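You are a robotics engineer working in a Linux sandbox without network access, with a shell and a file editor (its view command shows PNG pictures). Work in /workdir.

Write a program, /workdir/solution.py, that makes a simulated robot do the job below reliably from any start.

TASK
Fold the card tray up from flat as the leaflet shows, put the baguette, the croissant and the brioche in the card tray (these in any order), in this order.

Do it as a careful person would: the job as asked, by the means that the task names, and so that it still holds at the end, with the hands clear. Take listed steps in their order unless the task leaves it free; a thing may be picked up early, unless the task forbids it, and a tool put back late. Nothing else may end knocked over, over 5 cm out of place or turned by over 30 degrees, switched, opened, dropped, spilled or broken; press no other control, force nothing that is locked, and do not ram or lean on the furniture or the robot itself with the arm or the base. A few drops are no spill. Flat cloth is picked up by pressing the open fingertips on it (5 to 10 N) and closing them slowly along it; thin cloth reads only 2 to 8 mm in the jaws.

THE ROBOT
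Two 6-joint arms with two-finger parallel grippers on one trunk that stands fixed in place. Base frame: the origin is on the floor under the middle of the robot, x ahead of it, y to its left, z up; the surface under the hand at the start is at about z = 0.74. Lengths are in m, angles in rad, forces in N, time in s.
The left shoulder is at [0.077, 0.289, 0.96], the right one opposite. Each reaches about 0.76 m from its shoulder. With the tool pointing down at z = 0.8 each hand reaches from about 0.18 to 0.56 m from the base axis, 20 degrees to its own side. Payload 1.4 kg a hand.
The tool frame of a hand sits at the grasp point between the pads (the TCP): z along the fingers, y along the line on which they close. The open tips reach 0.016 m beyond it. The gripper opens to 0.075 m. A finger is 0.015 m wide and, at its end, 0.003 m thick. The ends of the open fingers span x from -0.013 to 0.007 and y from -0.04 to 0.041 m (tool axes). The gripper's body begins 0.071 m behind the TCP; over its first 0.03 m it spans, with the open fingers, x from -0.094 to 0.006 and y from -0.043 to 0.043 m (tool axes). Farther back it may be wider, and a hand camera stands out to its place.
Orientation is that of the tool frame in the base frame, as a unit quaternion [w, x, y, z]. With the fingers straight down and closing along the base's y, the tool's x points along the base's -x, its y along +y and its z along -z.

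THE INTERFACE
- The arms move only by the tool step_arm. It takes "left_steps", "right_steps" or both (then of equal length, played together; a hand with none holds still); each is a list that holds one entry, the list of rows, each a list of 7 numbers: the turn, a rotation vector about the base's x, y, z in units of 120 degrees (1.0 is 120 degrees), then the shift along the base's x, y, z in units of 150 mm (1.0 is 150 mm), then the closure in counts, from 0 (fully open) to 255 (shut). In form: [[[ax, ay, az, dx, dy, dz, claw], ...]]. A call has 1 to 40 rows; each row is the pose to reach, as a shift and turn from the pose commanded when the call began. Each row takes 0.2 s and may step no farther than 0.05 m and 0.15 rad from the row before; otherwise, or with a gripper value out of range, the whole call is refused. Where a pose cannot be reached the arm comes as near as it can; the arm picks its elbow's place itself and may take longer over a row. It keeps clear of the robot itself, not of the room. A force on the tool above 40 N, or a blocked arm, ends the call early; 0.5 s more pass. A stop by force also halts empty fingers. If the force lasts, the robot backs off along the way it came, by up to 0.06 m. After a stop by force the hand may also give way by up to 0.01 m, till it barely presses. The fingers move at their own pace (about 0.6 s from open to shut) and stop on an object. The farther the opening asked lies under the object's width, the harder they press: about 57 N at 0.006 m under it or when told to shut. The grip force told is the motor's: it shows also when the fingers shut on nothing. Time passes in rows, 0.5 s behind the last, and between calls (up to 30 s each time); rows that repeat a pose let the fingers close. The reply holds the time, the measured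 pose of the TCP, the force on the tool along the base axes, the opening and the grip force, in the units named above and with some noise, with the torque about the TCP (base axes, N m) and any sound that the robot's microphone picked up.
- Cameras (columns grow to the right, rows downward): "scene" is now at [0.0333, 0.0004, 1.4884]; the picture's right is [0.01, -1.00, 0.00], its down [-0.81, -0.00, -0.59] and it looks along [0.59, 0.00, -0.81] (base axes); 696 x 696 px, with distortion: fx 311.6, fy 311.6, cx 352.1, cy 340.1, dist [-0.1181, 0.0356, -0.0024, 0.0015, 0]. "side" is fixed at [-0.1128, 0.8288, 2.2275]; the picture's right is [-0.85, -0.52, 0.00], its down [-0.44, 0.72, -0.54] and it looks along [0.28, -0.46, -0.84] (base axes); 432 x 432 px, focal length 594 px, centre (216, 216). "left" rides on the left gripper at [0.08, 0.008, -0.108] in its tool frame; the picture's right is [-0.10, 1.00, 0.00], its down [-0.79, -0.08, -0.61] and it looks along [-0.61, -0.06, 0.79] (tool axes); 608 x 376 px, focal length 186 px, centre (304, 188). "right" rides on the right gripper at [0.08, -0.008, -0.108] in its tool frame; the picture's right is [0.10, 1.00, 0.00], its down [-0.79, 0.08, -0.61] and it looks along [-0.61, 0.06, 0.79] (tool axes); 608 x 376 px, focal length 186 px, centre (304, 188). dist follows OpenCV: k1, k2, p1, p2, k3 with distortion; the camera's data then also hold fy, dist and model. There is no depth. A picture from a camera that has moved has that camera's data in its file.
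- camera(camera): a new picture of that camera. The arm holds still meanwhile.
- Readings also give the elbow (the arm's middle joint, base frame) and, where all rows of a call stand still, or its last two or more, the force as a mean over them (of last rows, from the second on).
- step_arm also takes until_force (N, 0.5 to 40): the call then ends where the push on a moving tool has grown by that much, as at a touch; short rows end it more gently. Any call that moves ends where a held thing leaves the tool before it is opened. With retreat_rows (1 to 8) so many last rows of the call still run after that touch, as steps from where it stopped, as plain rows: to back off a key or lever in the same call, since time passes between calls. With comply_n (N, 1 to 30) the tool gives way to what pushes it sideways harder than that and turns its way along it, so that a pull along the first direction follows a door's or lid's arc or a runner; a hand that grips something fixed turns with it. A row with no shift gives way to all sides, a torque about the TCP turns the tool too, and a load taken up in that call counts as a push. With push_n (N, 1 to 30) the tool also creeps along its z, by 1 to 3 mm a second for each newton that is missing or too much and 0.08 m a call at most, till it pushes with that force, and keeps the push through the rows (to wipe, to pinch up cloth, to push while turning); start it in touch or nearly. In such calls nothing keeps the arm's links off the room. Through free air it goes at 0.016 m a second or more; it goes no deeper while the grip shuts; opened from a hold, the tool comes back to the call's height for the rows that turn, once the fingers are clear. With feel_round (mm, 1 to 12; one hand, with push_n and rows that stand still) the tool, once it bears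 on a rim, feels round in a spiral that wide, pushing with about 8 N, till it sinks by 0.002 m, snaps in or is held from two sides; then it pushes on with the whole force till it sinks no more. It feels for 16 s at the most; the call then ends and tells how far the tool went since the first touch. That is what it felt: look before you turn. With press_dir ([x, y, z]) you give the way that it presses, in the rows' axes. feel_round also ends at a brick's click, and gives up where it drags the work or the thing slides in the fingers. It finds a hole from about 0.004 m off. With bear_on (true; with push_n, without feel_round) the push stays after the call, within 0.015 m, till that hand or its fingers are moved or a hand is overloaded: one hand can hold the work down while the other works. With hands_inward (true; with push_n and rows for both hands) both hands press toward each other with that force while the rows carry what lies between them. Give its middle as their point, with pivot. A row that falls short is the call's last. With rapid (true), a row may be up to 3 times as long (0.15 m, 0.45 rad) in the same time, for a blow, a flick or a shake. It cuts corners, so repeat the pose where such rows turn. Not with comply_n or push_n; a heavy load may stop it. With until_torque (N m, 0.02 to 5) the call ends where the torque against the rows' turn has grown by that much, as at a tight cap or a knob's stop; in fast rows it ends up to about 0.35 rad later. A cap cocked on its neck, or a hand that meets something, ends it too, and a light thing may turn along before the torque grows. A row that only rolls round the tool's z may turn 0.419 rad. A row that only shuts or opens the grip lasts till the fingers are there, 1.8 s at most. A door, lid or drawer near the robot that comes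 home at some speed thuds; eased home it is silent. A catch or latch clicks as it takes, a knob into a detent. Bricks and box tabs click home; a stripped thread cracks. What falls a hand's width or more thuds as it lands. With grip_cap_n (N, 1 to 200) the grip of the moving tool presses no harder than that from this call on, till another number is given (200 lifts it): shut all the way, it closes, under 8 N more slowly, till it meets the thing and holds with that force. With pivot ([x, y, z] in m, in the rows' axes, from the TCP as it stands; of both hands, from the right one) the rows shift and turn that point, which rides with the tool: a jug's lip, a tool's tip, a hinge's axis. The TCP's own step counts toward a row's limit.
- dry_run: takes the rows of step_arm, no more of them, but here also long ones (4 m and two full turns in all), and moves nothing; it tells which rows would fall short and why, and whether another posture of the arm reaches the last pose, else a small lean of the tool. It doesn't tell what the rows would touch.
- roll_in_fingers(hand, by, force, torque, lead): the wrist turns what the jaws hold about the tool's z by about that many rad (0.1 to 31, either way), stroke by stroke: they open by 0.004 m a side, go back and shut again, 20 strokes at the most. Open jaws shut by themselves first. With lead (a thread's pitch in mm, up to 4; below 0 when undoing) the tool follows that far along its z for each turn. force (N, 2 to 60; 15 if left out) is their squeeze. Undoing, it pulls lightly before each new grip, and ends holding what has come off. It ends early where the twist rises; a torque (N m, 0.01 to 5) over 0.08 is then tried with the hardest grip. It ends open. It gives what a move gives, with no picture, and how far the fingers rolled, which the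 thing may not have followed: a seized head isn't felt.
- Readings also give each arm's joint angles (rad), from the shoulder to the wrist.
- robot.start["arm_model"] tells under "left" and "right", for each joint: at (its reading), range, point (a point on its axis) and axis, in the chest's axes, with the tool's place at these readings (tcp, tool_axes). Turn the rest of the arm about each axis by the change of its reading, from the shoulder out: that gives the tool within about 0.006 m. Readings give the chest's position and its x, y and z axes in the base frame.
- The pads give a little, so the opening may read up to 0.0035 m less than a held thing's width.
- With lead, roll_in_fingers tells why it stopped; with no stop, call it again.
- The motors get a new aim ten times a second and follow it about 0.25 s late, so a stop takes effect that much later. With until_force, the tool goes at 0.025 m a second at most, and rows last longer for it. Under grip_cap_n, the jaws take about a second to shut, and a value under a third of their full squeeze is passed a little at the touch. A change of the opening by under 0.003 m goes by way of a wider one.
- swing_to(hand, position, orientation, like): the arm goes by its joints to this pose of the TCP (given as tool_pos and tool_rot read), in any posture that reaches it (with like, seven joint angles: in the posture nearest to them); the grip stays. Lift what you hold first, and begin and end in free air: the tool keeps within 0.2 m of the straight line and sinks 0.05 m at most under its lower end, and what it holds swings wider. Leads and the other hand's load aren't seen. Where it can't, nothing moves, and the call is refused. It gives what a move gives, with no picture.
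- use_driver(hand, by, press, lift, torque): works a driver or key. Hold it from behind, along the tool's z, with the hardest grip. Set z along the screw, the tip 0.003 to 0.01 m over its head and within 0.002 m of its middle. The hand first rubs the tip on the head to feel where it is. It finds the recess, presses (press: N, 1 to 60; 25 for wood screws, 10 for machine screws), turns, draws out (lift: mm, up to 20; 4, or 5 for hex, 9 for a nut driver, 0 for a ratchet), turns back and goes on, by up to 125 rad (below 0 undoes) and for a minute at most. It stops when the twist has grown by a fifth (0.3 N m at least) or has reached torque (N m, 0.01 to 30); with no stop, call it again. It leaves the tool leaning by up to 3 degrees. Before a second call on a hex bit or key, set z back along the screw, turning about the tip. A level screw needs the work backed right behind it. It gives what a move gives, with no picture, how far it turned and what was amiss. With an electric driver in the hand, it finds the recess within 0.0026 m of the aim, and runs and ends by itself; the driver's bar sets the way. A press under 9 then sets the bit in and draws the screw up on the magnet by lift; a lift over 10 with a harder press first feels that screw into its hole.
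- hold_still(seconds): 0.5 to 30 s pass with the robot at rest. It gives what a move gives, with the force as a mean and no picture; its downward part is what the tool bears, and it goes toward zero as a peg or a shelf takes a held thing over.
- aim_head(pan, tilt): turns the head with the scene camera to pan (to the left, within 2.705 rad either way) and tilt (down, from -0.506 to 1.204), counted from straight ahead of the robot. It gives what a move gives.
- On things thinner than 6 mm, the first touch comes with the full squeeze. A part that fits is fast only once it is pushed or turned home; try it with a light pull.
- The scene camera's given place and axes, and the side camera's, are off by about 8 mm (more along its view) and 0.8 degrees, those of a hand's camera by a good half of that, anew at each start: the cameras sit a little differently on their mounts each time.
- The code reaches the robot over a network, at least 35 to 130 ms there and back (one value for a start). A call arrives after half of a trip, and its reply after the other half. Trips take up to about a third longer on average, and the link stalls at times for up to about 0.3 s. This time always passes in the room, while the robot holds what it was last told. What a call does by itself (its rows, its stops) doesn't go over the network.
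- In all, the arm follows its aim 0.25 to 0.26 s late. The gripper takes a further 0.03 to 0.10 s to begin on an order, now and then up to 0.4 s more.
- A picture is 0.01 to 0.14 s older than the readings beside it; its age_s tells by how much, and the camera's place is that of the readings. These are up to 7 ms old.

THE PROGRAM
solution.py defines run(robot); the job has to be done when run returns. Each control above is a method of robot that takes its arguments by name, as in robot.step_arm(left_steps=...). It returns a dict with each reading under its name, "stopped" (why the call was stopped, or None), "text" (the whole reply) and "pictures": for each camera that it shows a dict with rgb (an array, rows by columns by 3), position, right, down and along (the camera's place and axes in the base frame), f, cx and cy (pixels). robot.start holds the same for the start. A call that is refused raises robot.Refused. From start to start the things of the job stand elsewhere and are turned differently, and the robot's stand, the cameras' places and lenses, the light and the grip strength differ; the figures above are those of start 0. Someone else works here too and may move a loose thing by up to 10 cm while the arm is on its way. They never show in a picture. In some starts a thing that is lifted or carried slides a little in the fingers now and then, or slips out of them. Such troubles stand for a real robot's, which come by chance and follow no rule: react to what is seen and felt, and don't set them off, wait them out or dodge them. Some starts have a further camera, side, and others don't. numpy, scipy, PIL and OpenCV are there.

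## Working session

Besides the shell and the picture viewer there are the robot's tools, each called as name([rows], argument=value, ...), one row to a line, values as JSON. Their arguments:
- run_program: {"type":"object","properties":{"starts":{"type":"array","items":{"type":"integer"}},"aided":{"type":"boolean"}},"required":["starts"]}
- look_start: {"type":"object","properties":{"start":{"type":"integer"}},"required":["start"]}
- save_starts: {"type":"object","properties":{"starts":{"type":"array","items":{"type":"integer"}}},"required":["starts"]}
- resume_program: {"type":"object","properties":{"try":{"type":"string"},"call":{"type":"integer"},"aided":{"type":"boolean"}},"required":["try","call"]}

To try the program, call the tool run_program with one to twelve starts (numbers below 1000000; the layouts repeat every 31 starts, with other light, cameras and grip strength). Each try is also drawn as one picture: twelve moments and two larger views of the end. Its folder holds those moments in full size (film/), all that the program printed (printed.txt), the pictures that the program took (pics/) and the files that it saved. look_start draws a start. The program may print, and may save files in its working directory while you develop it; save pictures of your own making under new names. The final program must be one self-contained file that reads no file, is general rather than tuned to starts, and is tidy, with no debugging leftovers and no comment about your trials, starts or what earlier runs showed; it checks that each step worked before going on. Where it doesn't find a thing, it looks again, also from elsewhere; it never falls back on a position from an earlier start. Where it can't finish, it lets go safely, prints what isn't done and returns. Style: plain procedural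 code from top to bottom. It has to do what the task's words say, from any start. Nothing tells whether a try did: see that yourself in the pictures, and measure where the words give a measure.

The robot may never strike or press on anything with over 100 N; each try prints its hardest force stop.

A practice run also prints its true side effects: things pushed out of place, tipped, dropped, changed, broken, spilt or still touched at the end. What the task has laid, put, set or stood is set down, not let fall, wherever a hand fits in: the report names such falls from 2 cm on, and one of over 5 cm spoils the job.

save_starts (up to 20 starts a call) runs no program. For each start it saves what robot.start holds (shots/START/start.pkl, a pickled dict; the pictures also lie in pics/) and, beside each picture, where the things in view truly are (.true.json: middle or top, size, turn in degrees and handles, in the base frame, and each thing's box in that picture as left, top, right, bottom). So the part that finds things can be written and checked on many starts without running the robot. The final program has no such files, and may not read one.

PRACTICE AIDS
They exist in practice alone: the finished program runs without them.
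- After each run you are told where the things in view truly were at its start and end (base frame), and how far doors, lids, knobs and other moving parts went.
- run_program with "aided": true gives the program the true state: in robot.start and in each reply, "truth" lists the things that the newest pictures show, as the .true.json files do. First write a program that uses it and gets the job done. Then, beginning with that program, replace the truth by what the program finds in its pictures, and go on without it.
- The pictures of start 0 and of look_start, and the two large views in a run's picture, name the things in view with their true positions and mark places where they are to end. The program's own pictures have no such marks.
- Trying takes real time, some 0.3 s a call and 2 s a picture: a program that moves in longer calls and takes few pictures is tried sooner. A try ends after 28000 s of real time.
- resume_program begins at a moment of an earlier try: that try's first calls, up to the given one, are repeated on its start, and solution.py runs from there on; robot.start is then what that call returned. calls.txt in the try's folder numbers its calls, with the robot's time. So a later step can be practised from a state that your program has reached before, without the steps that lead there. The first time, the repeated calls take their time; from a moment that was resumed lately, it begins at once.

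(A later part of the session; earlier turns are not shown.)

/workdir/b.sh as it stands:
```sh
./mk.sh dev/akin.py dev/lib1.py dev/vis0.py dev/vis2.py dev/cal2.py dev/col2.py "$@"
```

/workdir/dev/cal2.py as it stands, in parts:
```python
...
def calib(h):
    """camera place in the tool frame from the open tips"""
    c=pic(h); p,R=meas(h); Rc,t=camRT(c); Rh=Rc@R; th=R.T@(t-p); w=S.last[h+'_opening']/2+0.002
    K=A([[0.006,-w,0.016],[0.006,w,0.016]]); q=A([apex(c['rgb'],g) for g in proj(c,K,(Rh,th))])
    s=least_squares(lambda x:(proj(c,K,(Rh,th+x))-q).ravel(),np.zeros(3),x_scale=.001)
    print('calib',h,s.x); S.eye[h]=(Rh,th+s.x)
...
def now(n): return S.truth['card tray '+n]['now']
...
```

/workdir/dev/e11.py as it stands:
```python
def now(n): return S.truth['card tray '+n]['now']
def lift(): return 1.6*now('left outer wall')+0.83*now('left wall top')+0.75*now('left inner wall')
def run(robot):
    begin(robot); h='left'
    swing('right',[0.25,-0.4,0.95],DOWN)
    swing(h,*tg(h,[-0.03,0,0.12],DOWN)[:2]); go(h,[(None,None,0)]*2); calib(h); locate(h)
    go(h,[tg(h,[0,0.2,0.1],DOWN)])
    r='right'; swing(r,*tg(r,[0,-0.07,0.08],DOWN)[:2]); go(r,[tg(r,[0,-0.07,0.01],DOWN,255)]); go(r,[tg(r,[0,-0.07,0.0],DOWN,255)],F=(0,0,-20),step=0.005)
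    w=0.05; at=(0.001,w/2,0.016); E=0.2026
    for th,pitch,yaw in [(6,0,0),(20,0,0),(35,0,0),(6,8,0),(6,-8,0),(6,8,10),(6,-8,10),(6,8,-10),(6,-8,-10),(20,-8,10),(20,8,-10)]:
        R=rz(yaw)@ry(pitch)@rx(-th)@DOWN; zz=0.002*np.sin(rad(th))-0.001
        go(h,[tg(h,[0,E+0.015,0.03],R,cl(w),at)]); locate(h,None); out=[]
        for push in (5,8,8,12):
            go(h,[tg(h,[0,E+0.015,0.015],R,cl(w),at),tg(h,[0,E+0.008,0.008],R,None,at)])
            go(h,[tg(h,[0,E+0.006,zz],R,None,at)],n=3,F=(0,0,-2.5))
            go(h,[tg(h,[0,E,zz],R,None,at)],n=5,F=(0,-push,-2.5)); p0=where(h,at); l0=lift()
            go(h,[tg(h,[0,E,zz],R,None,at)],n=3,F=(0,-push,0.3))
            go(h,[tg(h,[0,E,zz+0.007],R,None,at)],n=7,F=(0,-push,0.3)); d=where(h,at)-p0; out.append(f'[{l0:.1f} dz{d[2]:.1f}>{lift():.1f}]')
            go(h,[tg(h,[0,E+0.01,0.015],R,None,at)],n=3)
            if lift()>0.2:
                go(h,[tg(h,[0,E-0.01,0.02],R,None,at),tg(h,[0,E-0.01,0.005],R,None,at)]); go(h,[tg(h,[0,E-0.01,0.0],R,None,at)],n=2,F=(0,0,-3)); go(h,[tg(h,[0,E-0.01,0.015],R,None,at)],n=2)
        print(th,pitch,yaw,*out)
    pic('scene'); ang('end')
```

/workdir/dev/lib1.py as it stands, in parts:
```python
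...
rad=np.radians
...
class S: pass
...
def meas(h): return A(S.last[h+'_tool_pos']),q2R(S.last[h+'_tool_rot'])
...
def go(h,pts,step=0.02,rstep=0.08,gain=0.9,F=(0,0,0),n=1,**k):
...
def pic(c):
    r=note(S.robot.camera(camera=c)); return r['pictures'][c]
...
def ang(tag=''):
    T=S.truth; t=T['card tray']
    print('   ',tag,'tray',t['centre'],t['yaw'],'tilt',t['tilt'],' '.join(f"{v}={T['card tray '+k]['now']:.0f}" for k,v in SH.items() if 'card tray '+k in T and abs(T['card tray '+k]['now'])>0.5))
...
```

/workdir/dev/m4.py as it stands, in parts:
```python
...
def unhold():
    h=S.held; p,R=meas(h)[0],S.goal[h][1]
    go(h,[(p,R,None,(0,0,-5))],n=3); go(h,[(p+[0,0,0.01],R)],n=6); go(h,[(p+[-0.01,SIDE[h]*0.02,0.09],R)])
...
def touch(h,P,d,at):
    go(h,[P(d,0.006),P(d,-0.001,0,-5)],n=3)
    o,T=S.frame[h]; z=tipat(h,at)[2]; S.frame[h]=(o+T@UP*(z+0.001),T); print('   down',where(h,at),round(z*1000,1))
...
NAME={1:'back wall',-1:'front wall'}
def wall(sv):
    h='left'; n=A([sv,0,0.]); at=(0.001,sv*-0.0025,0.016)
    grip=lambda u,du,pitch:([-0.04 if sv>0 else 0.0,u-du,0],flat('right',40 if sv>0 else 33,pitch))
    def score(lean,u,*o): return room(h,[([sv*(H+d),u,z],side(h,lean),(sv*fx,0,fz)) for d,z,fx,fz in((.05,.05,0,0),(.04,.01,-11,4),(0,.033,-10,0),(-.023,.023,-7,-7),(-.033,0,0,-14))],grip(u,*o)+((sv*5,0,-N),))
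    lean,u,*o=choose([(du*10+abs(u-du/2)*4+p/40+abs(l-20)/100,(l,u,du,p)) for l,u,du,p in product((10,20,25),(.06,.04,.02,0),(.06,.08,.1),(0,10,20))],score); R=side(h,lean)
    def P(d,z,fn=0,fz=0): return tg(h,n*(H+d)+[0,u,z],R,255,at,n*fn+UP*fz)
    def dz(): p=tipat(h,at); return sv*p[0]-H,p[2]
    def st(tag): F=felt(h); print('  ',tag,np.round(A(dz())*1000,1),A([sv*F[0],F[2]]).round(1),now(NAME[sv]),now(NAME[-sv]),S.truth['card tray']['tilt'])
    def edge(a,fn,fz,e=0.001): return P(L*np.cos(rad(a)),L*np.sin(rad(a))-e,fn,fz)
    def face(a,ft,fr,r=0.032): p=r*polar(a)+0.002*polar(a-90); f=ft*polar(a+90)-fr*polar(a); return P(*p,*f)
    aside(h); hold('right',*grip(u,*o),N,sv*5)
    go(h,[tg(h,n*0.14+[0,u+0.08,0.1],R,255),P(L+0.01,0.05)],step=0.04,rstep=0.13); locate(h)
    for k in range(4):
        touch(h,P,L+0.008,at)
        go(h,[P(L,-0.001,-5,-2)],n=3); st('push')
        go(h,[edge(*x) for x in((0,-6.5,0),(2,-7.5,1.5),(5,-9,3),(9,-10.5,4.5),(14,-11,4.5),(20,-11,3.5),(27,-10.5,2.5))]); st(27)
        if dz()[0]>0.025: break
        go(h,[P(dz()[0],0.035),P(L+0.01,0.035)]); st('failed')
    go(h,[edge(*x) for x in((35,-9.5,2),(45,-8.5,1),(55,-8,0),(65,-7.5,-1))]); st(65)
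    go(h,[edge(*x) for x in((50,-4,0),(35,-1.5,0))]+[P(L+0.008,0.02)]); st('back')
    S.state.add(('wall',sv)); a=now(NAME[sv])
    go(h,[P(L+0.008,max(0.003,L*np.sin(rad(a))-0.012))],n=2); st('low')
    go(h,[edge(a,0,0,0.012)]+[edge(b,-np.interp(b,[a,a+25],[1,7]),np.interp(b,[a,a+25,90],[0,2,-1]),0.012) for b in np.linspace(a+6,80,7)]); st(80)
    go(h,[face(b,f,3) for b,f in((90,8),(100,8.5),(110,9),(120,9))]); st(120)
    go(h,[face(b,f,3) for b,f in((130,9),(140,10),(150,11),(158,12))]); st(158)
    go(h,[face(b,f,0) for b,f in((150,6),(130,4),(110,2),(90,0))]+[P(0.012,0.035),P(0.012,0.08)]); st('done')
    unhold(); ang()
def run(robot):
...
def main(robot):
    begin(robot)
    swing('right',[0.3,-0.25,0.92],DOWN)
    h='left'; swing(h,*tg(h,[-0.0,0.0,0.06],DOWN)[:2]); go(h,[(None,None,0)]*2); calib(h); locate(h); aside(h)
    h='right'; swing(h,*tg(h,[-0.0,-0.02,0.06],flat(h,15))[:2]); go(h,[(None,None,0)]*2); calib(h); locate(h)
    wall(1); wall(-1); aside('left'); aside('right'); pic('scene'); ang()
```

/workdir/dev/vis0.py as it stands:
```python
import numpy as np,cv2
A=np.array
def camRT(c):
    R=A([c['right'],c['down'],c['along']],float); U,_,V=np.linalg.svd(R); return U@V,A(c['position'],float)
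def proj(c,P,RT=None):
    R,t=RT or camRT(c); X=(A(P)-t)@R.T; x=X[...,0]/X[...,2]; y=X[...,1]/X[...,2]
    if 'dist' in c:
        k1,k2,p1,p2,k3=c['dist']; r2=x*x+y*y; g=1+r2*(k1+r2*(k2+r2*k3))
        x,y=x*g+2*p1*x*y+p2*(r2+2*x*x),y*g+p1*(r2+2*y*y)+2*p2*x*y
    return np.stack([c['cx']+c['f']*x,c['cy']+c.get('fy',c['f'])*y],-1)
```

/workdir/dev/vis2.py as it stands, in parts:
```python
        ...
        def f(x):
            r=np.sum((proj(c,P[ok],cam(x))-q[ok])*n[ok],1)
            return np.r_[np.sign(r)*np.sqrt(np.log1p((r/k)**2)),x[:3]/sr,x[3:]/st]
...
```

run_program(starts=[20,1], aided=true)

```text
start 20: the program ran to its end; ended at 85 s after 61 calls; force stops 1, the hardest at 40 N; side effects: card tray is still touched; picture: runs/036_start20/film.png
truly, at the start (base frame, m): card tray middle [0.389, 0.123, 0.741], turned -83.0 degrees; baguette middle [0.581, -0.311, 0.77], turned 173.0 degrees; card tray inside top [0.393, 0.123, 0.742], turned -83.0 degrees; croissant middle [0.407, -0.291, 0.771], turned 173.0 degrees; brioche middle [0.499, -0.271, 0.78], turned 173.0 degrees; card tray front wall middle [0.279, 0.109, 0.741], turned to 0.0 degrees (shut 90.0, open 0.0); card tray right front ear middle [0.3, -0.038, 0.741], turned to 0.0 degrees (shut 90.0, open 0.0); wooden bread board middle [0.494, -0.301, 0.746], turned 173.0 degrees; card tray right outer wall middle [0.406, -0.009, 0.741], turned to 0.0 degrees (shut 90.0, open 0.0); card tray right wall top middle [0.409, -0.033, 0.741], turned to 0.0 degrees (shut 90.0, open 0.0); card tray right inner wall middle [0.412, -0.057, 0.741], turned to 0.0 degrees (shut 90.0, open 0.0); card tray left front ear middle [0.262, 0.256, 0.741], turned to 0.0 degrees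 (shut 90.0, open 0.0); card tray left outer wall middle [0.372, 0.255, 0.741], turned to 0.0 degrees (shut 90.0, open 0.0); card tray left wall top middle [0.369, 0.279, 0.741], turned to 0.0 degrees (shut 90.0, open 0.0); card tray back wall middle [0.499, 0.137, 0.741], turned to 0.0 degrees (shut 90.0, open 0.0); card tray right back ear middle [0.516, -0.01, 0.741], turned to 0.0 degrees (shut 90.0, open 0.0)
truly, at the end (base frame, m): card tray middle [0.391, 0.12, 0.741], turned -83.0 degrees; baguette middle [0.581, -0.311, 0.77], turned 173.0 degrees; card tray inside top [0.395, 0.12, 0.742], turned -83.0 degrees; croissant middle [0.407, -0.291, 0.771], turned 173.0 degrees; brioche middle [0.499, -0.271, 0.78], turned 173.0 degrees; card tray front wall middle [0.281, 0.107, 0.741], turned to 0.0 degrees (shut 90.0, open 0.0); card tray right outer wall middle [0.406, -0.012, 0.741], turned to 0.2 degrees (shut 90.0, open 0.0); card tray left front ear middle [0.265, 0.254, 0.741], turned to 0.0 degrees (shut 90.0, open 0.0); card tray back wall middle [0.481, 0.13, 0.763], turned to 82.1 degrees (shut 90.0, open 0.0); card tray right wall top middle [0.409, -0.037, 0.741], turned to -0.0 degrees (shut 90.0, open 0.0); card tray right inner wall middle [0.412, -0.06, 0.741], turned to -0.0 degrees (shut 90.0, open 0.0); card tray right back ear middle [0.51, -0.013, 0.76], turned to -17.9 degrees (shut 90.0, open 0.0); card tray right front ear middle [0.299, -0.04, 0.741], turned to 0.1 degrees (shut 90.0, open 0.0); card tray left outer wall middle [0.375, 0.252, 0.741], turned to 0.1 degrees (shut 90.0, open 0.0); card tray left wall top middle [0.372, 0.276, 0.741], turned to -0.0 degrees (shut 90.0, open 0.0); card tray left inner wall middle [0.37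, 0.3, 0.741], turned to -0.0 degrees (shut 90.0, open 0.0)
truly, parts that move: card tray front wall turns from 90 (shut) to 0 (open) degrees: 0 at the start, 0 to 0.6 on the way, 0 at the end; card tray right front ear turns from 90 (shut) to 0 (open) degrees: 0 at the start, 0 to 0.1 on the way, 0.1 at the end; card tray right outer wall turns from 90 (shut) to 0 (open) degrees: 0 at the start, 0 to 0.2 on the way, 0.2 at the end; card tray right wall top turns from 90 (shut) to 0 (open) degrees: 0 at the start, 0 to 0 on the way, -0 at the end; card tray right inner wall turns from 90 (shut) to 0 (open) degrees: 0 at the start, 0 to 0 on the way, -0 at the end; card tray left front ear turns from 90 (shut) to 0 (open) degrees: 0 at the start, 0 to 0 on the way, 0 at the end; card tray left outer wall turns from 90 (shut) to 0 (open) degrees: 0 at the start, 0 to 0.1 on the way, 0.1 at the end; card tray left wall top turns from 90 (shut) to 0 (open) degrees: 0 at the start, 0 to 0 on the way, -0 at the end
calib left [ 0.0013  0.0008 -0.0039]
  locate  l 158 0.1 o [0.3887 0.1216 0.7416] rot [ 0.9 -0.1 10.1] tip [-0.3  3.  55.9]
calib right [ 0.0058 -0.0016 -0.0081]
  locate  r 157 0.11 o [0.3911 0.1212 0.7421] rot [ 0.  -0.2 12.2] tip [ -2.9 -17.4  59.3]
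   plan 29 [20, 0.04, 0.06, 0]
  locate  r 172 0.08 o [0.3883 0.1282 0.7409] rot [ 0.6 -2.1 11.8] tip [-42.5 -33.3  43.3]
hold [-42.3 -24.6   2.2] [-0.9 -1.3 16.3]
  locate  l 101 0.08 o [0.3888 0.1182 0.7421] rot [ 0.3  1.2 10.1] tip [141.8  41.3  52.7]
   down [135.4  42.   -1. ] 1.0
   push [44.6 -0.7] [-4.2 -0.4] 0.0 0.0 0
   27 [40.6 11.8] [-12.2   6.3] 16.6 0.0 0
   65 [-34.1  20.4] [0.3 0.9] 1.9 0.0 0
   back [49.3 21.7] [ 0.3 -0.9] 1.9 0.0 0
   low [50.5  2.8] [ 0.2 -1.7] 1.9 0.0 0
   80 [21.5 35.1] [-8.9  2.2] 58.8 0.6 0
   120 [-28.6  22.3] [-4.2 -2.9] 140.2 0.6 0
   158 [-32.6  15.2] [  0.1 -17. ] 152.2 0.6 0
   done [12.7 76.8] [-0.4  3.1] 82.2 0.6 0
     tray [0.39, 0.12, 0.741] -83.0 tilt 0 F=1 B=82 RBe=-18 LBe=-18
   plan 27 [20, 0.06, 0.1, 0]
  locate  r 116 0.12 o [0.3885 0.121  0.7401] rot [ 0.2 -1.6 12.1] tip [ -5.2 -38.4  41.3]
hold [ -8.3 -40.5   0. ] [ 5.8 -0.8 19.7]
  locate  l 56 0.07 o [0.387  0.1255 0.7384] rot [ 0.9  1.4 10. ] tip [-147.2   53.4   54. ]
   down [-148.5   67.5   -1. ] -1.7
   push [59.1 -0.8] [-6.8 -9.2] 0.6 82.4 0
   27 [-25.7  45.9] [1.2 3.3] 0.6 82.1 0
   failed [54.8 34.5] [-0.2 -0.7] 0.6 82.1 0
   down [-147.2   66.    -1. ] -0.8
   push [57.8 -0.9] [-6.6 -7.4] 0.6 82.1 0
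   27 [-25.4  45.7] [1.2 3.4] 0.6 82.1 0
   failed [55.4 34.2] [-0.  1.] 0.6 82.1 0
   down [-147.9   66.3   -1. ] -0.9
   push [58.1 -1. ] [-6.7 -7.8] 0.6 82.1 0
   27 [-25.1  45.9] [1.2 3.5] 0.0 82.1 0
   failed [55.9 33.2] [-0.   1.4] 0.0 82.1 0
   down [-148.2   65.8   -1. ] -0.7
   push [58.7 -1.4] [-6.8 -7.3] 0.0 82.1 0
   27 [-25.5  45.1] [1.9 4.9] 0.0 82.1 0
   failed [55.6 35. ] [-0.3 -0.8] 0.0 82.1 0
   65 [-25.7  52.3] [0.2 0.3] 0.0 82.1 0
   back [52.5 18.3] [-0.  1.] 0.0 82.1 0
   low [56.5  1. ] [-0.5 -3.3] 0.0 82.1 0
  STOP stopped in row 2 (left hand): the force on the tool passed its limit at 40 N (the readings are from after the stop); the commanded pose is now the measured one

start 1: the program ran to its end; ended at 99 s after 70 calls; force stops 0; side effects: none; picture: runs/036_start1/film.png
truly, at the start (base frame, m): card tray middle [0.413, 0.098, 0.741], turned -84.0 degrees; baguette middle [0.496, -0.276, 0.77], turned -59.0 degrees; card tray inside top [0.417, 0.098, 0.742], turned -84.0 degrees; croissant middle [0.587, -0.426, 0.771], turned -59.0 degrees; brioche middle [0.515, -0.365, 0.78], turned -59.0 degrees; card tray front wall middle [0.303, 0.086, 0.741], turned to 0.0 degrees (shut 90.0, open 0.0); card tray right front ear middle [0.32, -0.061, 0.741], turned to 0.0 degrees (shut 90.0, open 0.0); card tray right outer wall middle [0.427, -0.035, 0.741], turned to 0.0 degrees (shut 90.0, open 0.0); card tray right wall top middle [0.43, -0.059, 0.741], turned to 0.0 degrees (shut 90.0, open 0.0); card tray right inner wall middle [0.432, -0.083, 0.741], turned to 0.0 degrees (shut 90.0, open 0.0); card tray left front ear middle [0.289, 0.233, 0.741], turned to 0.0 degrees (shut 90.0, open 0.0); card tray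 left outer wall middle [0.4, 0.23, 0.741], turned to 0.0 degrees (shut 90.0, open 0.0); card tray left wall top middle [0.397, 0.254, 0.741], turned to 0.0 degrees (shut 90.0, open 0.0); card tray back wall middle [0.523, 0.109, 0.741], turned to 0.0 degrees (shut 90.0, open 0.0); card tray right back ear middle [0.537, -0.038, 0.741], turned to 0.0 degrees (shut 90.0, open 0.0); card tray left inner wall middle [0.394, 0.278, 0.741], turned to 0.0 degrees (shut 90.0, open 0.0)
truly, at the end (base frame, m): card tray middle [0.415, 0.103, 0.741], turned -84.0 degrees; baguette middle [0.496, -0.276, 0.77], turned -59.0 degrees; card tray inside top [0.419, 0.104, 0.742], turned -84.0 degrees; croissant middle [0.587, -0.426, 0.771], turned -59.0 degrees; brioche middle [0.515, -0.365, 0.78], turned -59.0 degrees; card tray left inner wall middle [0.397, 0.284, 0.741], turned to -0.0 degrees (shut 90.0, open 0.0); card tray right front ear middle [0.321, -0.055, 0.741], turned to 0.2 degrees (shut 90.0, open 0.0); card tray left wall top middle [0.399, 0.26, 0.741], turned to -0.0 degrees (shut 90.0, open 0.0); card tray right inner wall middle [0.433, -0.077, 0.742], turned to -0.0 degrees (shut 90.0, open 0.0); card tray right wall top middle [0.43, -0.053, 0.741], turned to -0.0 degrees (shut 90.0, open 0.0); card tray left outer wall middle [0.401, 0.236, 0.741], turned to 0.4 degrees (shut 90.0, open 0.0); card tray right outer wall middle [0.428, -0.029, 0.741], turned to 0.6 degrees (shut 90.0, open 0.0); card tray left front ear middle [0.291, 0.24, 0.741], turned to 0.2 degrees (shut 90.0, open 0.0); card tray left back ear middle [0.498, 0.26, 0.759], turned to 0.0 degrees (shut 90.0, open 0.0); card tray right back ear middle [0.527, -0.034, 0.759], turned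 to 0.0 degrees (shut 90.0, open 0.0); card tray front wall middle [0.304, 0.092, 0.741], turned to 0.6 degrees (shut 90.0, open 0.0)
truly, parts that move: card tray front wall turns from 90 (shut) to 0 (open) degrees: 0 at the start, 0 to 0.6 on the way, 0.6 at the end; card tray right front ear turns from 90 (shut) to 0 (open) degrees: 0 at the start, 0 to 0.2 on the way, 0.2 at the end; card tray right outer wall turns from 90 (shut) to 0 (open) degrees: 0 at the start, 0 to 0.6 on the way, 0.6 at the end; card tray right wall top turns from 90 (shut) to 0 (open) degrees: 0 at the start, 0 to 0 on the way, -0 at the end; card tray right inner wall turns from 90 (shut) to 0 (open) degrees: 0 at the start, 0 to 0 on the way, -0 at the end; card tray left front ear turns from 90 (shut) to 0 (open) degrees: 0 at the start, 0 to 0.2 on the way, 0.2 at the end; card tray left outer wall turns from 90 (shut) to 0 (open) degrees: 0 at the start, 0 to 0.4 on the way, 0.4 at the end; card tray left wall top turns from 90 (shut) to 0 (open) degrees: 0 at the start, 0 to 0 on the way, -0 at the end
calib left [-0.002   0.0003  0.0008]
  locate  l 158 0.08 o [0.4116 0.0963 0.7411] rot [0.3 1.1 7.8] tip [ 1.3  1.3 60.4]
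calib right [-0.0151 -0.0035  0.0178]
  locate  r 115 0.08 o [0.4298 0.0939 0.7243] rot [-2.4  1.3  4.2] tip [-16.  -17.5  80.1]
   plan 27 [20, 0.04, 0.06, 0]
  locate  r 117 0.06 o [0.4274 0.1052 0.7185] rot [-2.4  2.6  4.5] tip [-45.2 -37.7  44.6]
hold [-37.3 -20.9  17.5] [-2.6 -1.4 16.8]
  locate  l 90 0.09 o [0.4145 0.1007 0.7436] rot [0.6 2.  8. ] tip [138.6  33.   49.7]
   down [136.4  41.7  -1. ] 1.0
   push [45.3 -0.6] [-4.2 -0.7] 0.0 0.0 0
   27 [41.2 10.9] [-12.2   5.9] 15.2 0.0 0
   65 [-32.9  18.7] [0.2 1.4] 1.2 0.0 0
   back [52.8 23. ] [-0.1 -1. ] 1.2 0.0 0
   low [52.   5.9] [ 0.7 -2.8] 1.2 0.0 0
   80 [20.6 34.9] [-8.7  2.1] 59.4 0.0 0
   120 [-18.3  30.2] [-4.9 -5.5] 116.9 0.1 0
   158 [-6.6  5.7] [-6.1 -6.7] 114.5 0.1 0
   done [12.  73.5] [-0.7  3.7] 61.4 0.2 0
     tray [0.415, 0.102, 0.741] -83.0 tilt 0 B=61
   plan 20 [20, 0.04, 0.08, 0]
  locate  r 46 0.08 o [0.4282 0.1087 0.7205] rot [-2.4  2.2  5.2] tip [ -7.2 -49.6  38.6]
hold [ -1.4 -42.   15.6] [ 7.1 -2.5 19. ]
  locate  l 62 0.07 o [0.4129 0.1103 0.738 ] rot [2.2 2.2 8.5] tip [-148.2   35.3   54.1]
   down [-146.6   47.8   -1. ] -4.1
   push [57.5 -0.9] [-6.5 -6.2] 0.2 61.2 0
   27 [-24.1  45.6] [1.5 4.4] 0.4 61.1 0
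   failed [56.1 32.9] [-0.3  0.6] 0.4 61.1 0
   down [-147.1   46.5   -1. ] -1.0
   push [53.9 -0.9] [-5.9 -6. ] 0.4 61.1 0
   27 [-24.   45.9] [1.4 4. ] 0.4 61.1 0
   failed [57.  35.1] [-0.6 -1.5] 0.4 61.1 0
   down [-147.3   46.6   -1. ] -1.0
   push [57.8 -0.8] [-6.6 -6.3] 0.4 61.1 0
   27 [-22.8  46. ] [1.  3.4] 0.0 61.1 0
   failed [56.1 33.5] [-0.4  0.2] 0.0 61.1 0
   down [-146.5   45.4   -1. ] -0.8
   push [56.8 -1.1] [-6.4 -5.3] 0.0 61.1 0
   27 [-23.5  46.1] [1.2 3.7] 0.6 61.0 0
   failed [56.2 34.5] [-0.6 -1.3] 0.6 61.0 0
   65 [-24.1  54.2] [-0.3 -1.4] 0.6 61.0 0
   back [53.7 17. ] [-0.   1.3] 0.6 61.0 0
   low [56.5 -0. ] [ 0.1 -1.9] 0.6 61.0 0
   80 [-32.3  44.3] [0.3 0.8] 0.6 61.0 0
   120 [-41.4  27.4] [-0.1 -0.3] 0.6 61.0 0
   158 [-30.    4.1] [-0.3 -6.2] 0.6 61.0 0
   done [ 6.1 79.7] [1.2 3.5] 0.6 61.0 0
     tray [0.415, 0.103, 0.741] -84.0 tilt 0 F=1 B=61 Ro=1
     tray [0.415, 0.103, 0.741] -84.0 tilt 0 F=1 B=61 Ro=1
```

```bash
cd /workdir; ls runs/036_start1/pics | head -8; python3 - <<'E'
import cv2,glob,numpy as np
ims=[]
for r in ('036_start1','036_start20'):
  fs=sorted(glob.glob(f'runs/{r}/pics/*.png')); 
  l=[f for f in fs if f.endswith('left.png')][1]; rr=[f for f in fs if f.endswith('right.png')][1]
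  ims.append(np.hstack([cv2.resize(cv2.imread(f)[110:300,170:440],None,fx=2,fy=2,interpolation=cv2.INTER_CUBIC) for f in (l,rr)]))
cv2.imwrite('v/a.png',np.vstack(ims))
E
```

```text
000_left.json
000_left.png
000_right.json
000_right.png
000_scene.json
000_scene.png
000_side.json
000_side.png
```

View /workdir/v/a.png

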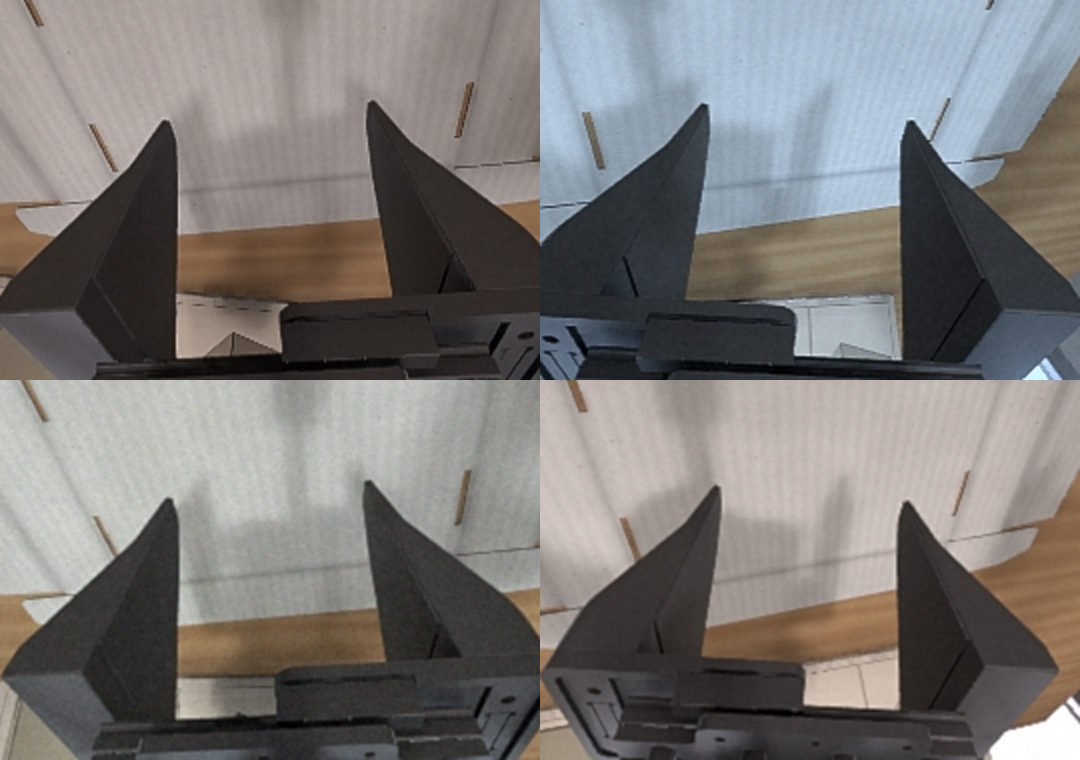

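```bash
cd /workdir; python3 - <<'E'
s=open('dev/cal2.py').read()
s=s.replace('''    c=pic(h); p,R=meas(h); Rc,t=camRT(c)''','''    p0,R0=S.goal[h]; shots=[]
    for dy in (0.014,-0.014,0):
        go(h,[(p0+[0,dy,0],R0,0)],n=2); c=pic(h); shots.append(c['rgb'])
    c=dict(c,rgb=np.max(shots,0)); p,R=meas(h); Rc,t=camRT(c)''')
open('dev/cal2.py','w').write(s)
s=open('dev/m4.py').read()
a=s.index("    for k in range(4):"); b=s.index("    unhold(); ang()")
s=s[:a]+'''    def lift():
        touch(h,P,L+0.012,at)
        go(h,[P(L+0.016,0.006)],n=3); go(h,[P(L+0.010,0.002),P(L+0.005,0,-1,-.5),P(L,0,-4,-1),P(L,0,-6.5,-1)],n=1); st('push')
        if not L-0.006<dz()[0]<L+0.005: return False
        go(h,[edge(*x) for x in((1,-7.5,0),(3,-9,2),(7,-10.5,3.5),(13,-11.5,4.5),(20,-11.5,4.5),(27,-11.5,4.5))]); extra=0; a=0
        for k in range(8):
            st('up'); d,z=dz(); b=np.degrees(np.arctan2(z+0.001,d))
            if np.hypot(d,z)<L-0.01 or (b>100 and a<35): return False
            if b>55: return True
            extra+=1.0*(b<a+5); a=b; fh=np.interp(a,[25,35,55],[11.5,10.5,8]); b=a+12
            go(h,[edge(x,-fh,extra+max((0.33/L-fh*np.sin(rad(x)))/np.cos(rad(x)),-1)) for x in (a+6,a+12)])
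    for k in range(4):
        if lift(): break
        go(h,[P(dz()[0],0.055),P(L+0.012,0.055)]); st('failed')
    else: raise Stop
    d,z=dz(); a=np.degrees(np.arctan2(z,d))
    go(h,[edge(*x) for x in((a-10,-4,0),(a*.6,-1.5,0))]+[P(L+0.008,0.02)]); st('back')
    S.state.add(('wall',sv)); a=now(NAME[sv])
    go(h,[P(L+0.008,max(0.003,L*np.sin(rad(a))-0.013))],n=2); st('low')
    go(h,[edge(a,0,0,0.013)]+[edge(b,-np.interp(b,[a,a+25],[1,7]),np.interp(b,[a,a+25,90],[0,1,-2]),0.013) for b in np.linspace(a+6,85,6)]); f=8; a=60
    for k in range(14):
        st(f'f={f:.1f}'); d,z=dz(); b=np.degrees(np.arctan2(z,d))%360-2 if d<-0.006 else np.degrees(np.arccos(min(d/L,1)))
        if b>158 or f>21: break
        f+=np.interp(b-a,[3,12,25],[1.7,0,-1]); a=b
        go(h,[face(x,f,1.5) for x in (a+5,a+10)])
    go(h,[face(b,f,0) for b,f in((150,6),(130,4),(110,2),(90,0))]+[P(0.012,0.035),P(0.012,0.08)]); st('done')
'''+s[b:]
s=s.replace("go(h,[(None,None,0)]*2); calib","calib")
open('dev/m4.py','w').write(s)
E
./b.sh dev/m4.py
```

```text
(no output)
```

run_program(starts=[1], aided=true)

```text
start 1: the program ran to its end; ended at 95 s after 79 calls; force stops 0; side effects: card tray is still touched; picture: runs/037_start1/film.png
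truly, at the start (base frame, m): card tray middle [0.413, 0.098, 0.741], turned -84.0 degrees; baguette middle [0.496, -0.276, 0.77], turned -59.0 degrees; card tray inside top [0.417, 0.098, 0.742], turned -84.0 degrees; croissant middle [0.587, -0.426, 0.771], turned -59.0 degrees; brioche middle [0.515, -0.365, 0.78], turned -59.0 degrees; card tray front wall middle [0.303, 0.086, 0.741], turned to 0.0 degrees (shut 90.0, open 0.0); card tray right front ear middle [0.32, -0.061, 0.741], turned to 0.0 degrees (shut 90.0, open 0.0); card tray right outer wall middle [0.427, -0.035, 0.741], turned to 0.0 degrees (shut 90.0, open 0.0); card tray right wall top middle [0.43, -0.059, 0.741], turned to 0.0 degrees (shut 90.0, open 0.0); card tray right inner wall middle [0.432, -0.083, 0.741], turned to 0.0 degrees (shut 90.0, open 0.0); card tray left front ear middle [0.289, 0.233, 0.741], turned to 0.0 degrees (shut 90.0, open 0.0); card tray left outer wall middle [0.4, 0.23, 0.741], turned to 0.0 degrees (shut 90.0, open 0.0); card tray left wall top middle [0.397, 0.254, 0.741], turned to 0.0 degrees (shut 90.0, open 0.0); card tray back wall middle [0.523, 0.109, 0.741], turned to 0.0 degrees (shut 90.0, open 0.0); card tray right back ear middle [0.537, -0.038, 0.741], turned to 0.0 degrees (shut 90.0, open 0.0); card tray left inner wall middle [0.394, 0.278, 0.741], turned to 0.0 degrees (shut 90.0, open 0.0)
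truly, at the end (base frame, m): card tray middle [0.411, 0.096, 0.741], turned -84.0 degrees; baguette middle [0.496, -0.276, 0.77], turned -59.0 degrees; card tray inside top [0.415, 0.097, 0.742], turned -84.0 degrees; croissant middle [0.587, -0.426, 0.771], turned -59.0 degrees; brioche middle [0.515, -0.365, 0.78], turned -59.0 degrees; card tray front wall middle [0.301, 0.084, 0.741], turned to 0.1 degrees (shut 90.0, open 0.0); card tray right outer wall middle [0.425, -0.036, 0.741], turned to 0.0 degrees (shut 90.0, open 0.0); card tray right wall top middle [0.428, -0.06, 0.741], turned to -0.0 degrees (shut 90.0, open 0.0); card tray back wall middle [0.502, 0.106, 0.763], turned to 80.8 degrees (shut 90.0, open 0.0); card tray left front ear middle [0.286, 0.232, 0.741], turned to 0.0 degrees (shut 90.0, open 0.0); card tray right inner wall middle [0.43, -0.084, 0.741], turned to -0.0 degrees (shut 90.0, open 0.0); card tray right back ear middle [0.518, -0.041, 0.761], turned to -0.7 degrees (shut 90.0, open 0.0); card tray right front ear middle [0.318, -0.063, 0.741], turned to 0.3 degrees (shut 90.0, open 0.0); card tray left outer wall middle [0.396, 0.228, 0.741], turned to 0.0 degrees (shut 90.0, open 0.0); card tray left wall top middle [0.394, 0.252, 0.741], turned to -0.0 degrees (shut 90.0, open 0.0); card tray left inner wall middle [0.391, 0.276, 0.741], turned to -0.0 degrees (shut 90.0, open 0.0)
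truly, parts that move: card tray front wall turns from 90 (shut) to 0 (open) degrees: 0 at the start, 0 to 0.1 on the way, 0.1 at the end; card tray right front ear turns from 90 (shut) to 0 (open) degrees: 0 at the start, 0 to 0.4 on the way, 0.3 at the end; card tray right outer wall turns from 90 (shut) to 0 (open) degrees: 0 at the start, 0 to 0 on the way, 0 at the end; card tray right wall top turns from 90 (shut) to 0 (open) degrees: 0 at the start, 0 to 0 on the way, -0 at the end; card tray right inner wall turns from 90 (shut) to 0 (open) degrees: 0 at the start, 0 to 0 on the way, -0 at the end; card tray left front ear turns from 90 (shut) to 0 (open) degrees: 0 at the start, 0 to 0 on the way, 0 at the end; card tray left outer wall turns from 90 (shut) to 0 (open) degrees: 0 at the start, 0 to 0 on the way, 0 at the end; card tray left wall top turns from 90 (shut) to 0 (open) degrees: 0 at the start, 0 to 0 on the way, -0 at the end
calib left [-0.0011  0.0011  0.0019]
  locate  l 154 0.07 o [0.4123 0.0991 0.741 ] rot [0.3 1.  8.2] tip [-3.4  2.5 52.9]
calib right [-0.0009  0.0014  0.002 ]
  locate  r 107 0.08 o [0.4131 0.0946 0.7403] rot [-2.5  1.3  4.6] tip [ -1.1 -20.1  60.9]
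   plan 25 [20, 0.04, 0.06, 0]
  locate  r 145 0.07 o [0.4136 0.0966 0.7338] rot [-2.3  2.6  4.4] tip [-48.2 -27.4  44.8]
hold [-39.8 -22.1   2.5] [-3.  -1.1 17.3]
  locate  l 96 0.07 o [0.412  0.0944 0.7437] rot [0.5 2.  7.8] tip [144.2  44.7  51.3]
   down [143.6  44.2  -1. ] 1.2
   push [45.7 -0.8] [-5.7  0.3] 0.0 0.0 0
   up [23.8 16.9] [-8.8  3.5] 4.0 0.0 0
   failed [59.1 58.7] [-1.5  0.5] 4.0 0.0 0
   down [140.7  42.3  -1. ] -0.9
   push [43.4 -0.7] [-5.5  0.8] 4.0 0.0 0
   up [36.5 19.7] [-11.4   4.6] 32.8 0.0 0
   up [30.7 26.4] [-9.9  1.9] 44.0 0.0 0
   up [23.8 31.8] [-8.4  0.7] 56.0 0.0 0
   up [11.8 37.8] [-6.1  0.4] 73.9 0.0 0
   back [53.  22.6] [-0.2 -0.4] 35.0 0.0 0
   low [52.8 15.6] [ 0.4 -2.4] 35.0 0.0 0
   f=8.0 [-4.5 18.9] [-5.5  0.9] 99.7 0.1 0
   f=7.0 [-10.4  17.3] [-6.1  0.8] 116.2 0.1 0
   f=6.1 [-15.5  14.3] [-5.2  0.2] 130.7 0.1 0
   f=5.8 [-18.1  13. ] [-4.3  0.8] 137.2 0.1 0
   f=6.7 [-17.7  12.6] [-3.5 -1.8] 137.4 0.1 0
   f=8.4 [-17.7  11.8] [-4.4 -2.9] 138.2 0.1 0
   f=10.1 [-17.4   9.7] [-4.7 -8.5] 139.5 0.1 0
   f=11.6 [-15.7   7.6] [-4.9 -9.5] 140.5 0.1 0
   f=13.2 [-11.    3.7] [-6.4 -8.4] 139.6 0.1 0
   done [11.8 77.4] [-0.8  3. ] 80.9 0.1 0
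     tray [0.411, 0.096, 0.741] -84.0 tilt 0 B=81 RBe=-1 LBe=-1
   plan 19 [25, 0.04, 0.08, 0]
  locate  r 54 0.09 o [0.4107 0.0961 0.7365] rot [-2.5  2.4  4.8] tip [ -2.2 -45.1  39.2]
hold [ -4.4 -42.2  -0.4] [ 6.4 -0.4 19.6]
  locate  l 64 0.06 o [0.4069 0.0993 0.7364] rot [2.1 2.7 7.5] tip [-145.    37.4   53.3]
   down [-153.8   52.6   -1. ] -10.9
   push [57.5 -1.6] [-7.7 -1.3] 0.1 80.8 0
   failed [54.6 53.3] [0.6 1. ] 0.1 80.8 0
   down [-155.9   51.5   -1. ] -10.0
   push [59.3  0.3] [-8.5 -2.2] 0.1 80.8 0
   failed [53.6 53.9] [0.7 1.2] 0.1 80.8 0
   down [-156.6   52.8   -1. ] -9.6
   push [60.8  0.5] [-8.6 -2. ] 0.1 80.8 0
   failed [55.7 54.3] [0.6 2.3] 0.1 80.8 0
   down [-156.9   52.2   -1. ] -9.4
   push [65.   0.1] [-9.6 -6.2] 0.1 80.8 0
   failed [56.3 55.1] [0.4 2.7] 0.1 80.8 0
```

```bash
cd /workdir; cat dev/lay.py; python3 - <<'E'
import pickle,json,glob
s=pickle.load(open('shots/5/start.pkl','rb')); print(s.keys()); print({k:(v if k!='rgb' else v.shape) for k,v in s['pictures']['scene'].items()})
print(glob.glob('shots/5/pics/*'))
t=json.load(open(glob.glob('shots/5/pics/*scene.true.json')[0])); print(str(t)[:1200])
E
```

```text
import json,glob,pickle,numpy as np,cv2
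exec(open('dev/vis0.py').read())
ims=[]
for s in range(31):
    T={}
    for f in glob.glob(f'shots/{s}/pics/*.true.json'):
        d=json.load(open(f))
        for t in (d if isinstance(d,list) else d['things']): T[t['name']]=t
    st=pickle.load(open(f'shots/{s}/start.pkl','rb')); c=st['pictures']['scene']
    px=0.006; xs=np.arange(1.15,0,-px); ys=np.arange(0.75,-0.6,-px); X,Y=np.meshgrid(xs,ys,indexing='ij')
    uv=proj(c,np.stack([X,Y,X*0+0.74],-1)).astype(np.float32); im=cv2.remap(c['rgb'],uv[...,0],uv[...,1],cv2.INTER_LINEAR)[...,::-1].copy()
    P=lambda x,y:(int((0.75-y)/px),int((1.15-x)/px))
    for sy,col in((0.3,(255,0,0)),(-0.3,(0,0,255))):
        for r in (0.52,0.65): cv2.circle(im,P(0.06,sy),int(r/px),col,1)
    cv2.putText(im,str(s),(3,14),0,.5,(0,255,0),2); ims.append(im)
    t=T['card tray']; b=T.get('wooden bread board',{})
    print(s,t['centre'][:2],round((t['yaw']+180)%180-90),'dR %.2f'%np.hypot(t['centre'][0]-.06,t['centre'][1]+.3),'board',b.get('centre',[0,0])[:2],b.get('yaw'))
while len(ims)%7: ims.append(ims[0]*0)
cv2.imwrite('v/a.png',np.vstack([np.hstack(ims[i:i+7]) for i in range(0,len(ims),7)]))
dict_keys(['stopped', 'text', 't', 'left_tool_pos', 'left_tool_rot', 'left_wrist_force', 'left_wrist_torque', 'left_opening', 'left_gripper_force', 'left_joint angles', 'left_elbow', 'right_tool_pos', 'right_tool_rot', 'right_wrist_force', 'right_wrist_torque', 'right_opening', 'right_gripper_force', 'right_joint angles', 'right_elbow', 'chest position', 'chest axes', 'head pan, tilt', 'pictures', 'arm_model'])
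{'position': array([ 3.2900e-02, -8.0000e-04,  1.4879e+00]), 'right': array([-0.0106, -0.9999,  0.    ]), 'down': array([-0.8127,  0.0086, -0.5826]), 'along': array([ 0.5826, -0.0062, -0.8128]), 'f': 411.2, 'cx': 352.1, 'cy': 340.1, 'fy': 411.2, 'dist': array([-0.1181,  0.0356, -0.0024,  0.0015,  0.    ]), 'model': 'radial', 'age_s': 0.031, 'rgb': (696, 696, 3)}
['shots/5/pics/000_scene.png', 'shots/5/pics/000_left.json', 'shots/5/pics/000_left.png', 'shots/5/pics/000_side.true.json', 'shots/5/pics/000_scene.json', 'shots/5/pics/000_scene.true.json', 'shots/5/pics/000_right.true.json', 'shots/5/pics/000_right.png', 'shots/5/pics/000_left.true.json', 'shots/5/pics/000_side.json', 'shots/5/pics/000_right.json', 'shots/5/pics/000_side.png']
{'time_s': 0.0, 'things': [{'name': 'card tray', 'centre': [0.48, 0.07, 0.741], 'size': [0.221, 0.177, 0.002], 'yaw': -83.0, 'tilt': 0, 'foot_top_z': [0.74, 0.742], 'box': [271, 333, 381, 416]}, {'name': 'baguette', 'centre': [0.619, -0.279, 0.77], 'size': [0.044, 0.18, 0.037], 'yaw': 15.0, 'tilt': 0, 'foot_top_z': [0.752, 0.789], 'box': [439, 299, 511, 326]}, {'name': 'card tray inside', 'top': [0.484, 0.07, 0.742], 'size': [0.182, 0.151], 'yaw': -83.0}, {'name': 'croissant', 'centre': [0.788, -0.234, 0.771], 'size': [0.051, 0.111, 0.037], 'yaw': 15.0, 'tilt': 0, 'foot_top_z': [0.752, 0.789], 'box': [427, 252, 469, 276]}, {'name': 'brioche', 'centre': [0.71, -0.286, 0.78], 'size': [0.055, 0.055, 0.056], 'yaw': 15.0, 'tilt': 0, 'foot_top_z': [0.752, 0.808], 'box': [461, 270, 485, 294]}, {'name': 'card tray front wall', 'centre': [0.37, 0.056, 0.741], 'moves': 'turns', 'axis': [-0.12, 0.99, 0.0], 'pivot': [0.392, 0.059, 0.741], 'now': 0.0, 'shut_open': [90.0, 0.0], 'box': [273, 402, 384, 436]}, {'name': 'card tray right front ear', 'centre':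 [0.39, -0.091, 0.741], 'handles': [[0.398, -0.127, 0.741]], 'moves': 'turns', 'axis': [-0.99, -0.12, 0.0], 'pivot': [0.383, -0.051, 0.741], 'no
```

```bash
cd /workdir; python3 dev/lay.py | awk '{printf "%s | ", $0} NR%2==0{print ""}'
```

```text
0 [0.397, 0.194] -11 dR 0.60 board [0.465, -0.233] -10.0 | 1 [0.413, 0.098] 6 dR 0.53 board [0, 0] None | 
2 [0.482, 0.202] -5 dR 0.66 board [0.463, -0.238] -121.0 | 3 [0.419, 0.308] -14 dR 0.71 board [0, 0] None | 
4 [0.522, 0.214] -15 dR 0.69 board [0, 0] None | 5 [0.48, 0.07] 7 dR 0.56 board [0, 0] None | 
6 [0.498, 0.243] 25 dR 0.70 board [0, 0] None | 7 [0.507, 0.244] 27 dR 0.70 board [0.469, -0.224] 167.0 | 
8 [0.503, 0.098] 2 dR 0.60 board [0, 0] None | 9 [0.427, 0.175] -6 dR 0.60 board [0, 0] None | 
10 [0.423, 0.191] 1 dR 0.61 board [0, 0] None | 11 [0.407, 0.211] -25 dR 0.62 board [0.377, -0.237] 28.0 | 
12 [0.428, 0.195] -15 dR 0.62 board [0.469, -0.194] 21.0 | 13 [0.461, 0.179] -29 dR 0.62 board [0.42, -0.228] 3.0 | 
14 [0.397, 0.146] -14 dR 0.56 board [0.433, -0.244] -107.0 | 15 [0.513, 0.246] -23 dR 0.71 board [0.556, -0.34] 157.0 | 
16 [0.471, 0.235] 14 dR 0.67 board [0, 0] None | 17 [0.447, 0.291] -31 dR 0.71 board [0.548, -0.268] -163.0 | 
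18 [0.434, 0.227] 10 dR 0.65 board [0, 0] None | 19 [0.473, 0.135] -30 dR 0.60 board [0, 0] None | 
20 [0.389, 0.123] 7 dR 0.54 board [0.494, -0.301] 173.0 | 21 [0.416, 0.199] -9 dR 0.61 board [0.491, -0.241] 3.0 | 
22 [0.374, 0.143] -32 dR 0.54 board [0, 0] None | 23 [0.502, 0.284] -8 dR 0.73 board [0.489, -0.06] 98.0 | 
24 [0.517, 0.196] -20 dR 0.67 board [0.55, -0.273] -19.0 | 25 [0.36, 0.242] 19 dR 0.62 board [0.441, -0.254] 31.0 | 
26 [0.43, 0.119] -13 dR 0.56 board [0.451, -0.347] -89.0 | 27 [0.529, 0.374] -7 dR 0.82 board [0, 0] None | 
28 [0.447, 0.168] -9 dR 0.61 board [0, 0] None | 29 [0.523, 0.311] 26 dR 0.77 board [0, 0] None | 
30 [0.422, 0.143] 27 dR 0.57 board [0, 0] None | 
```

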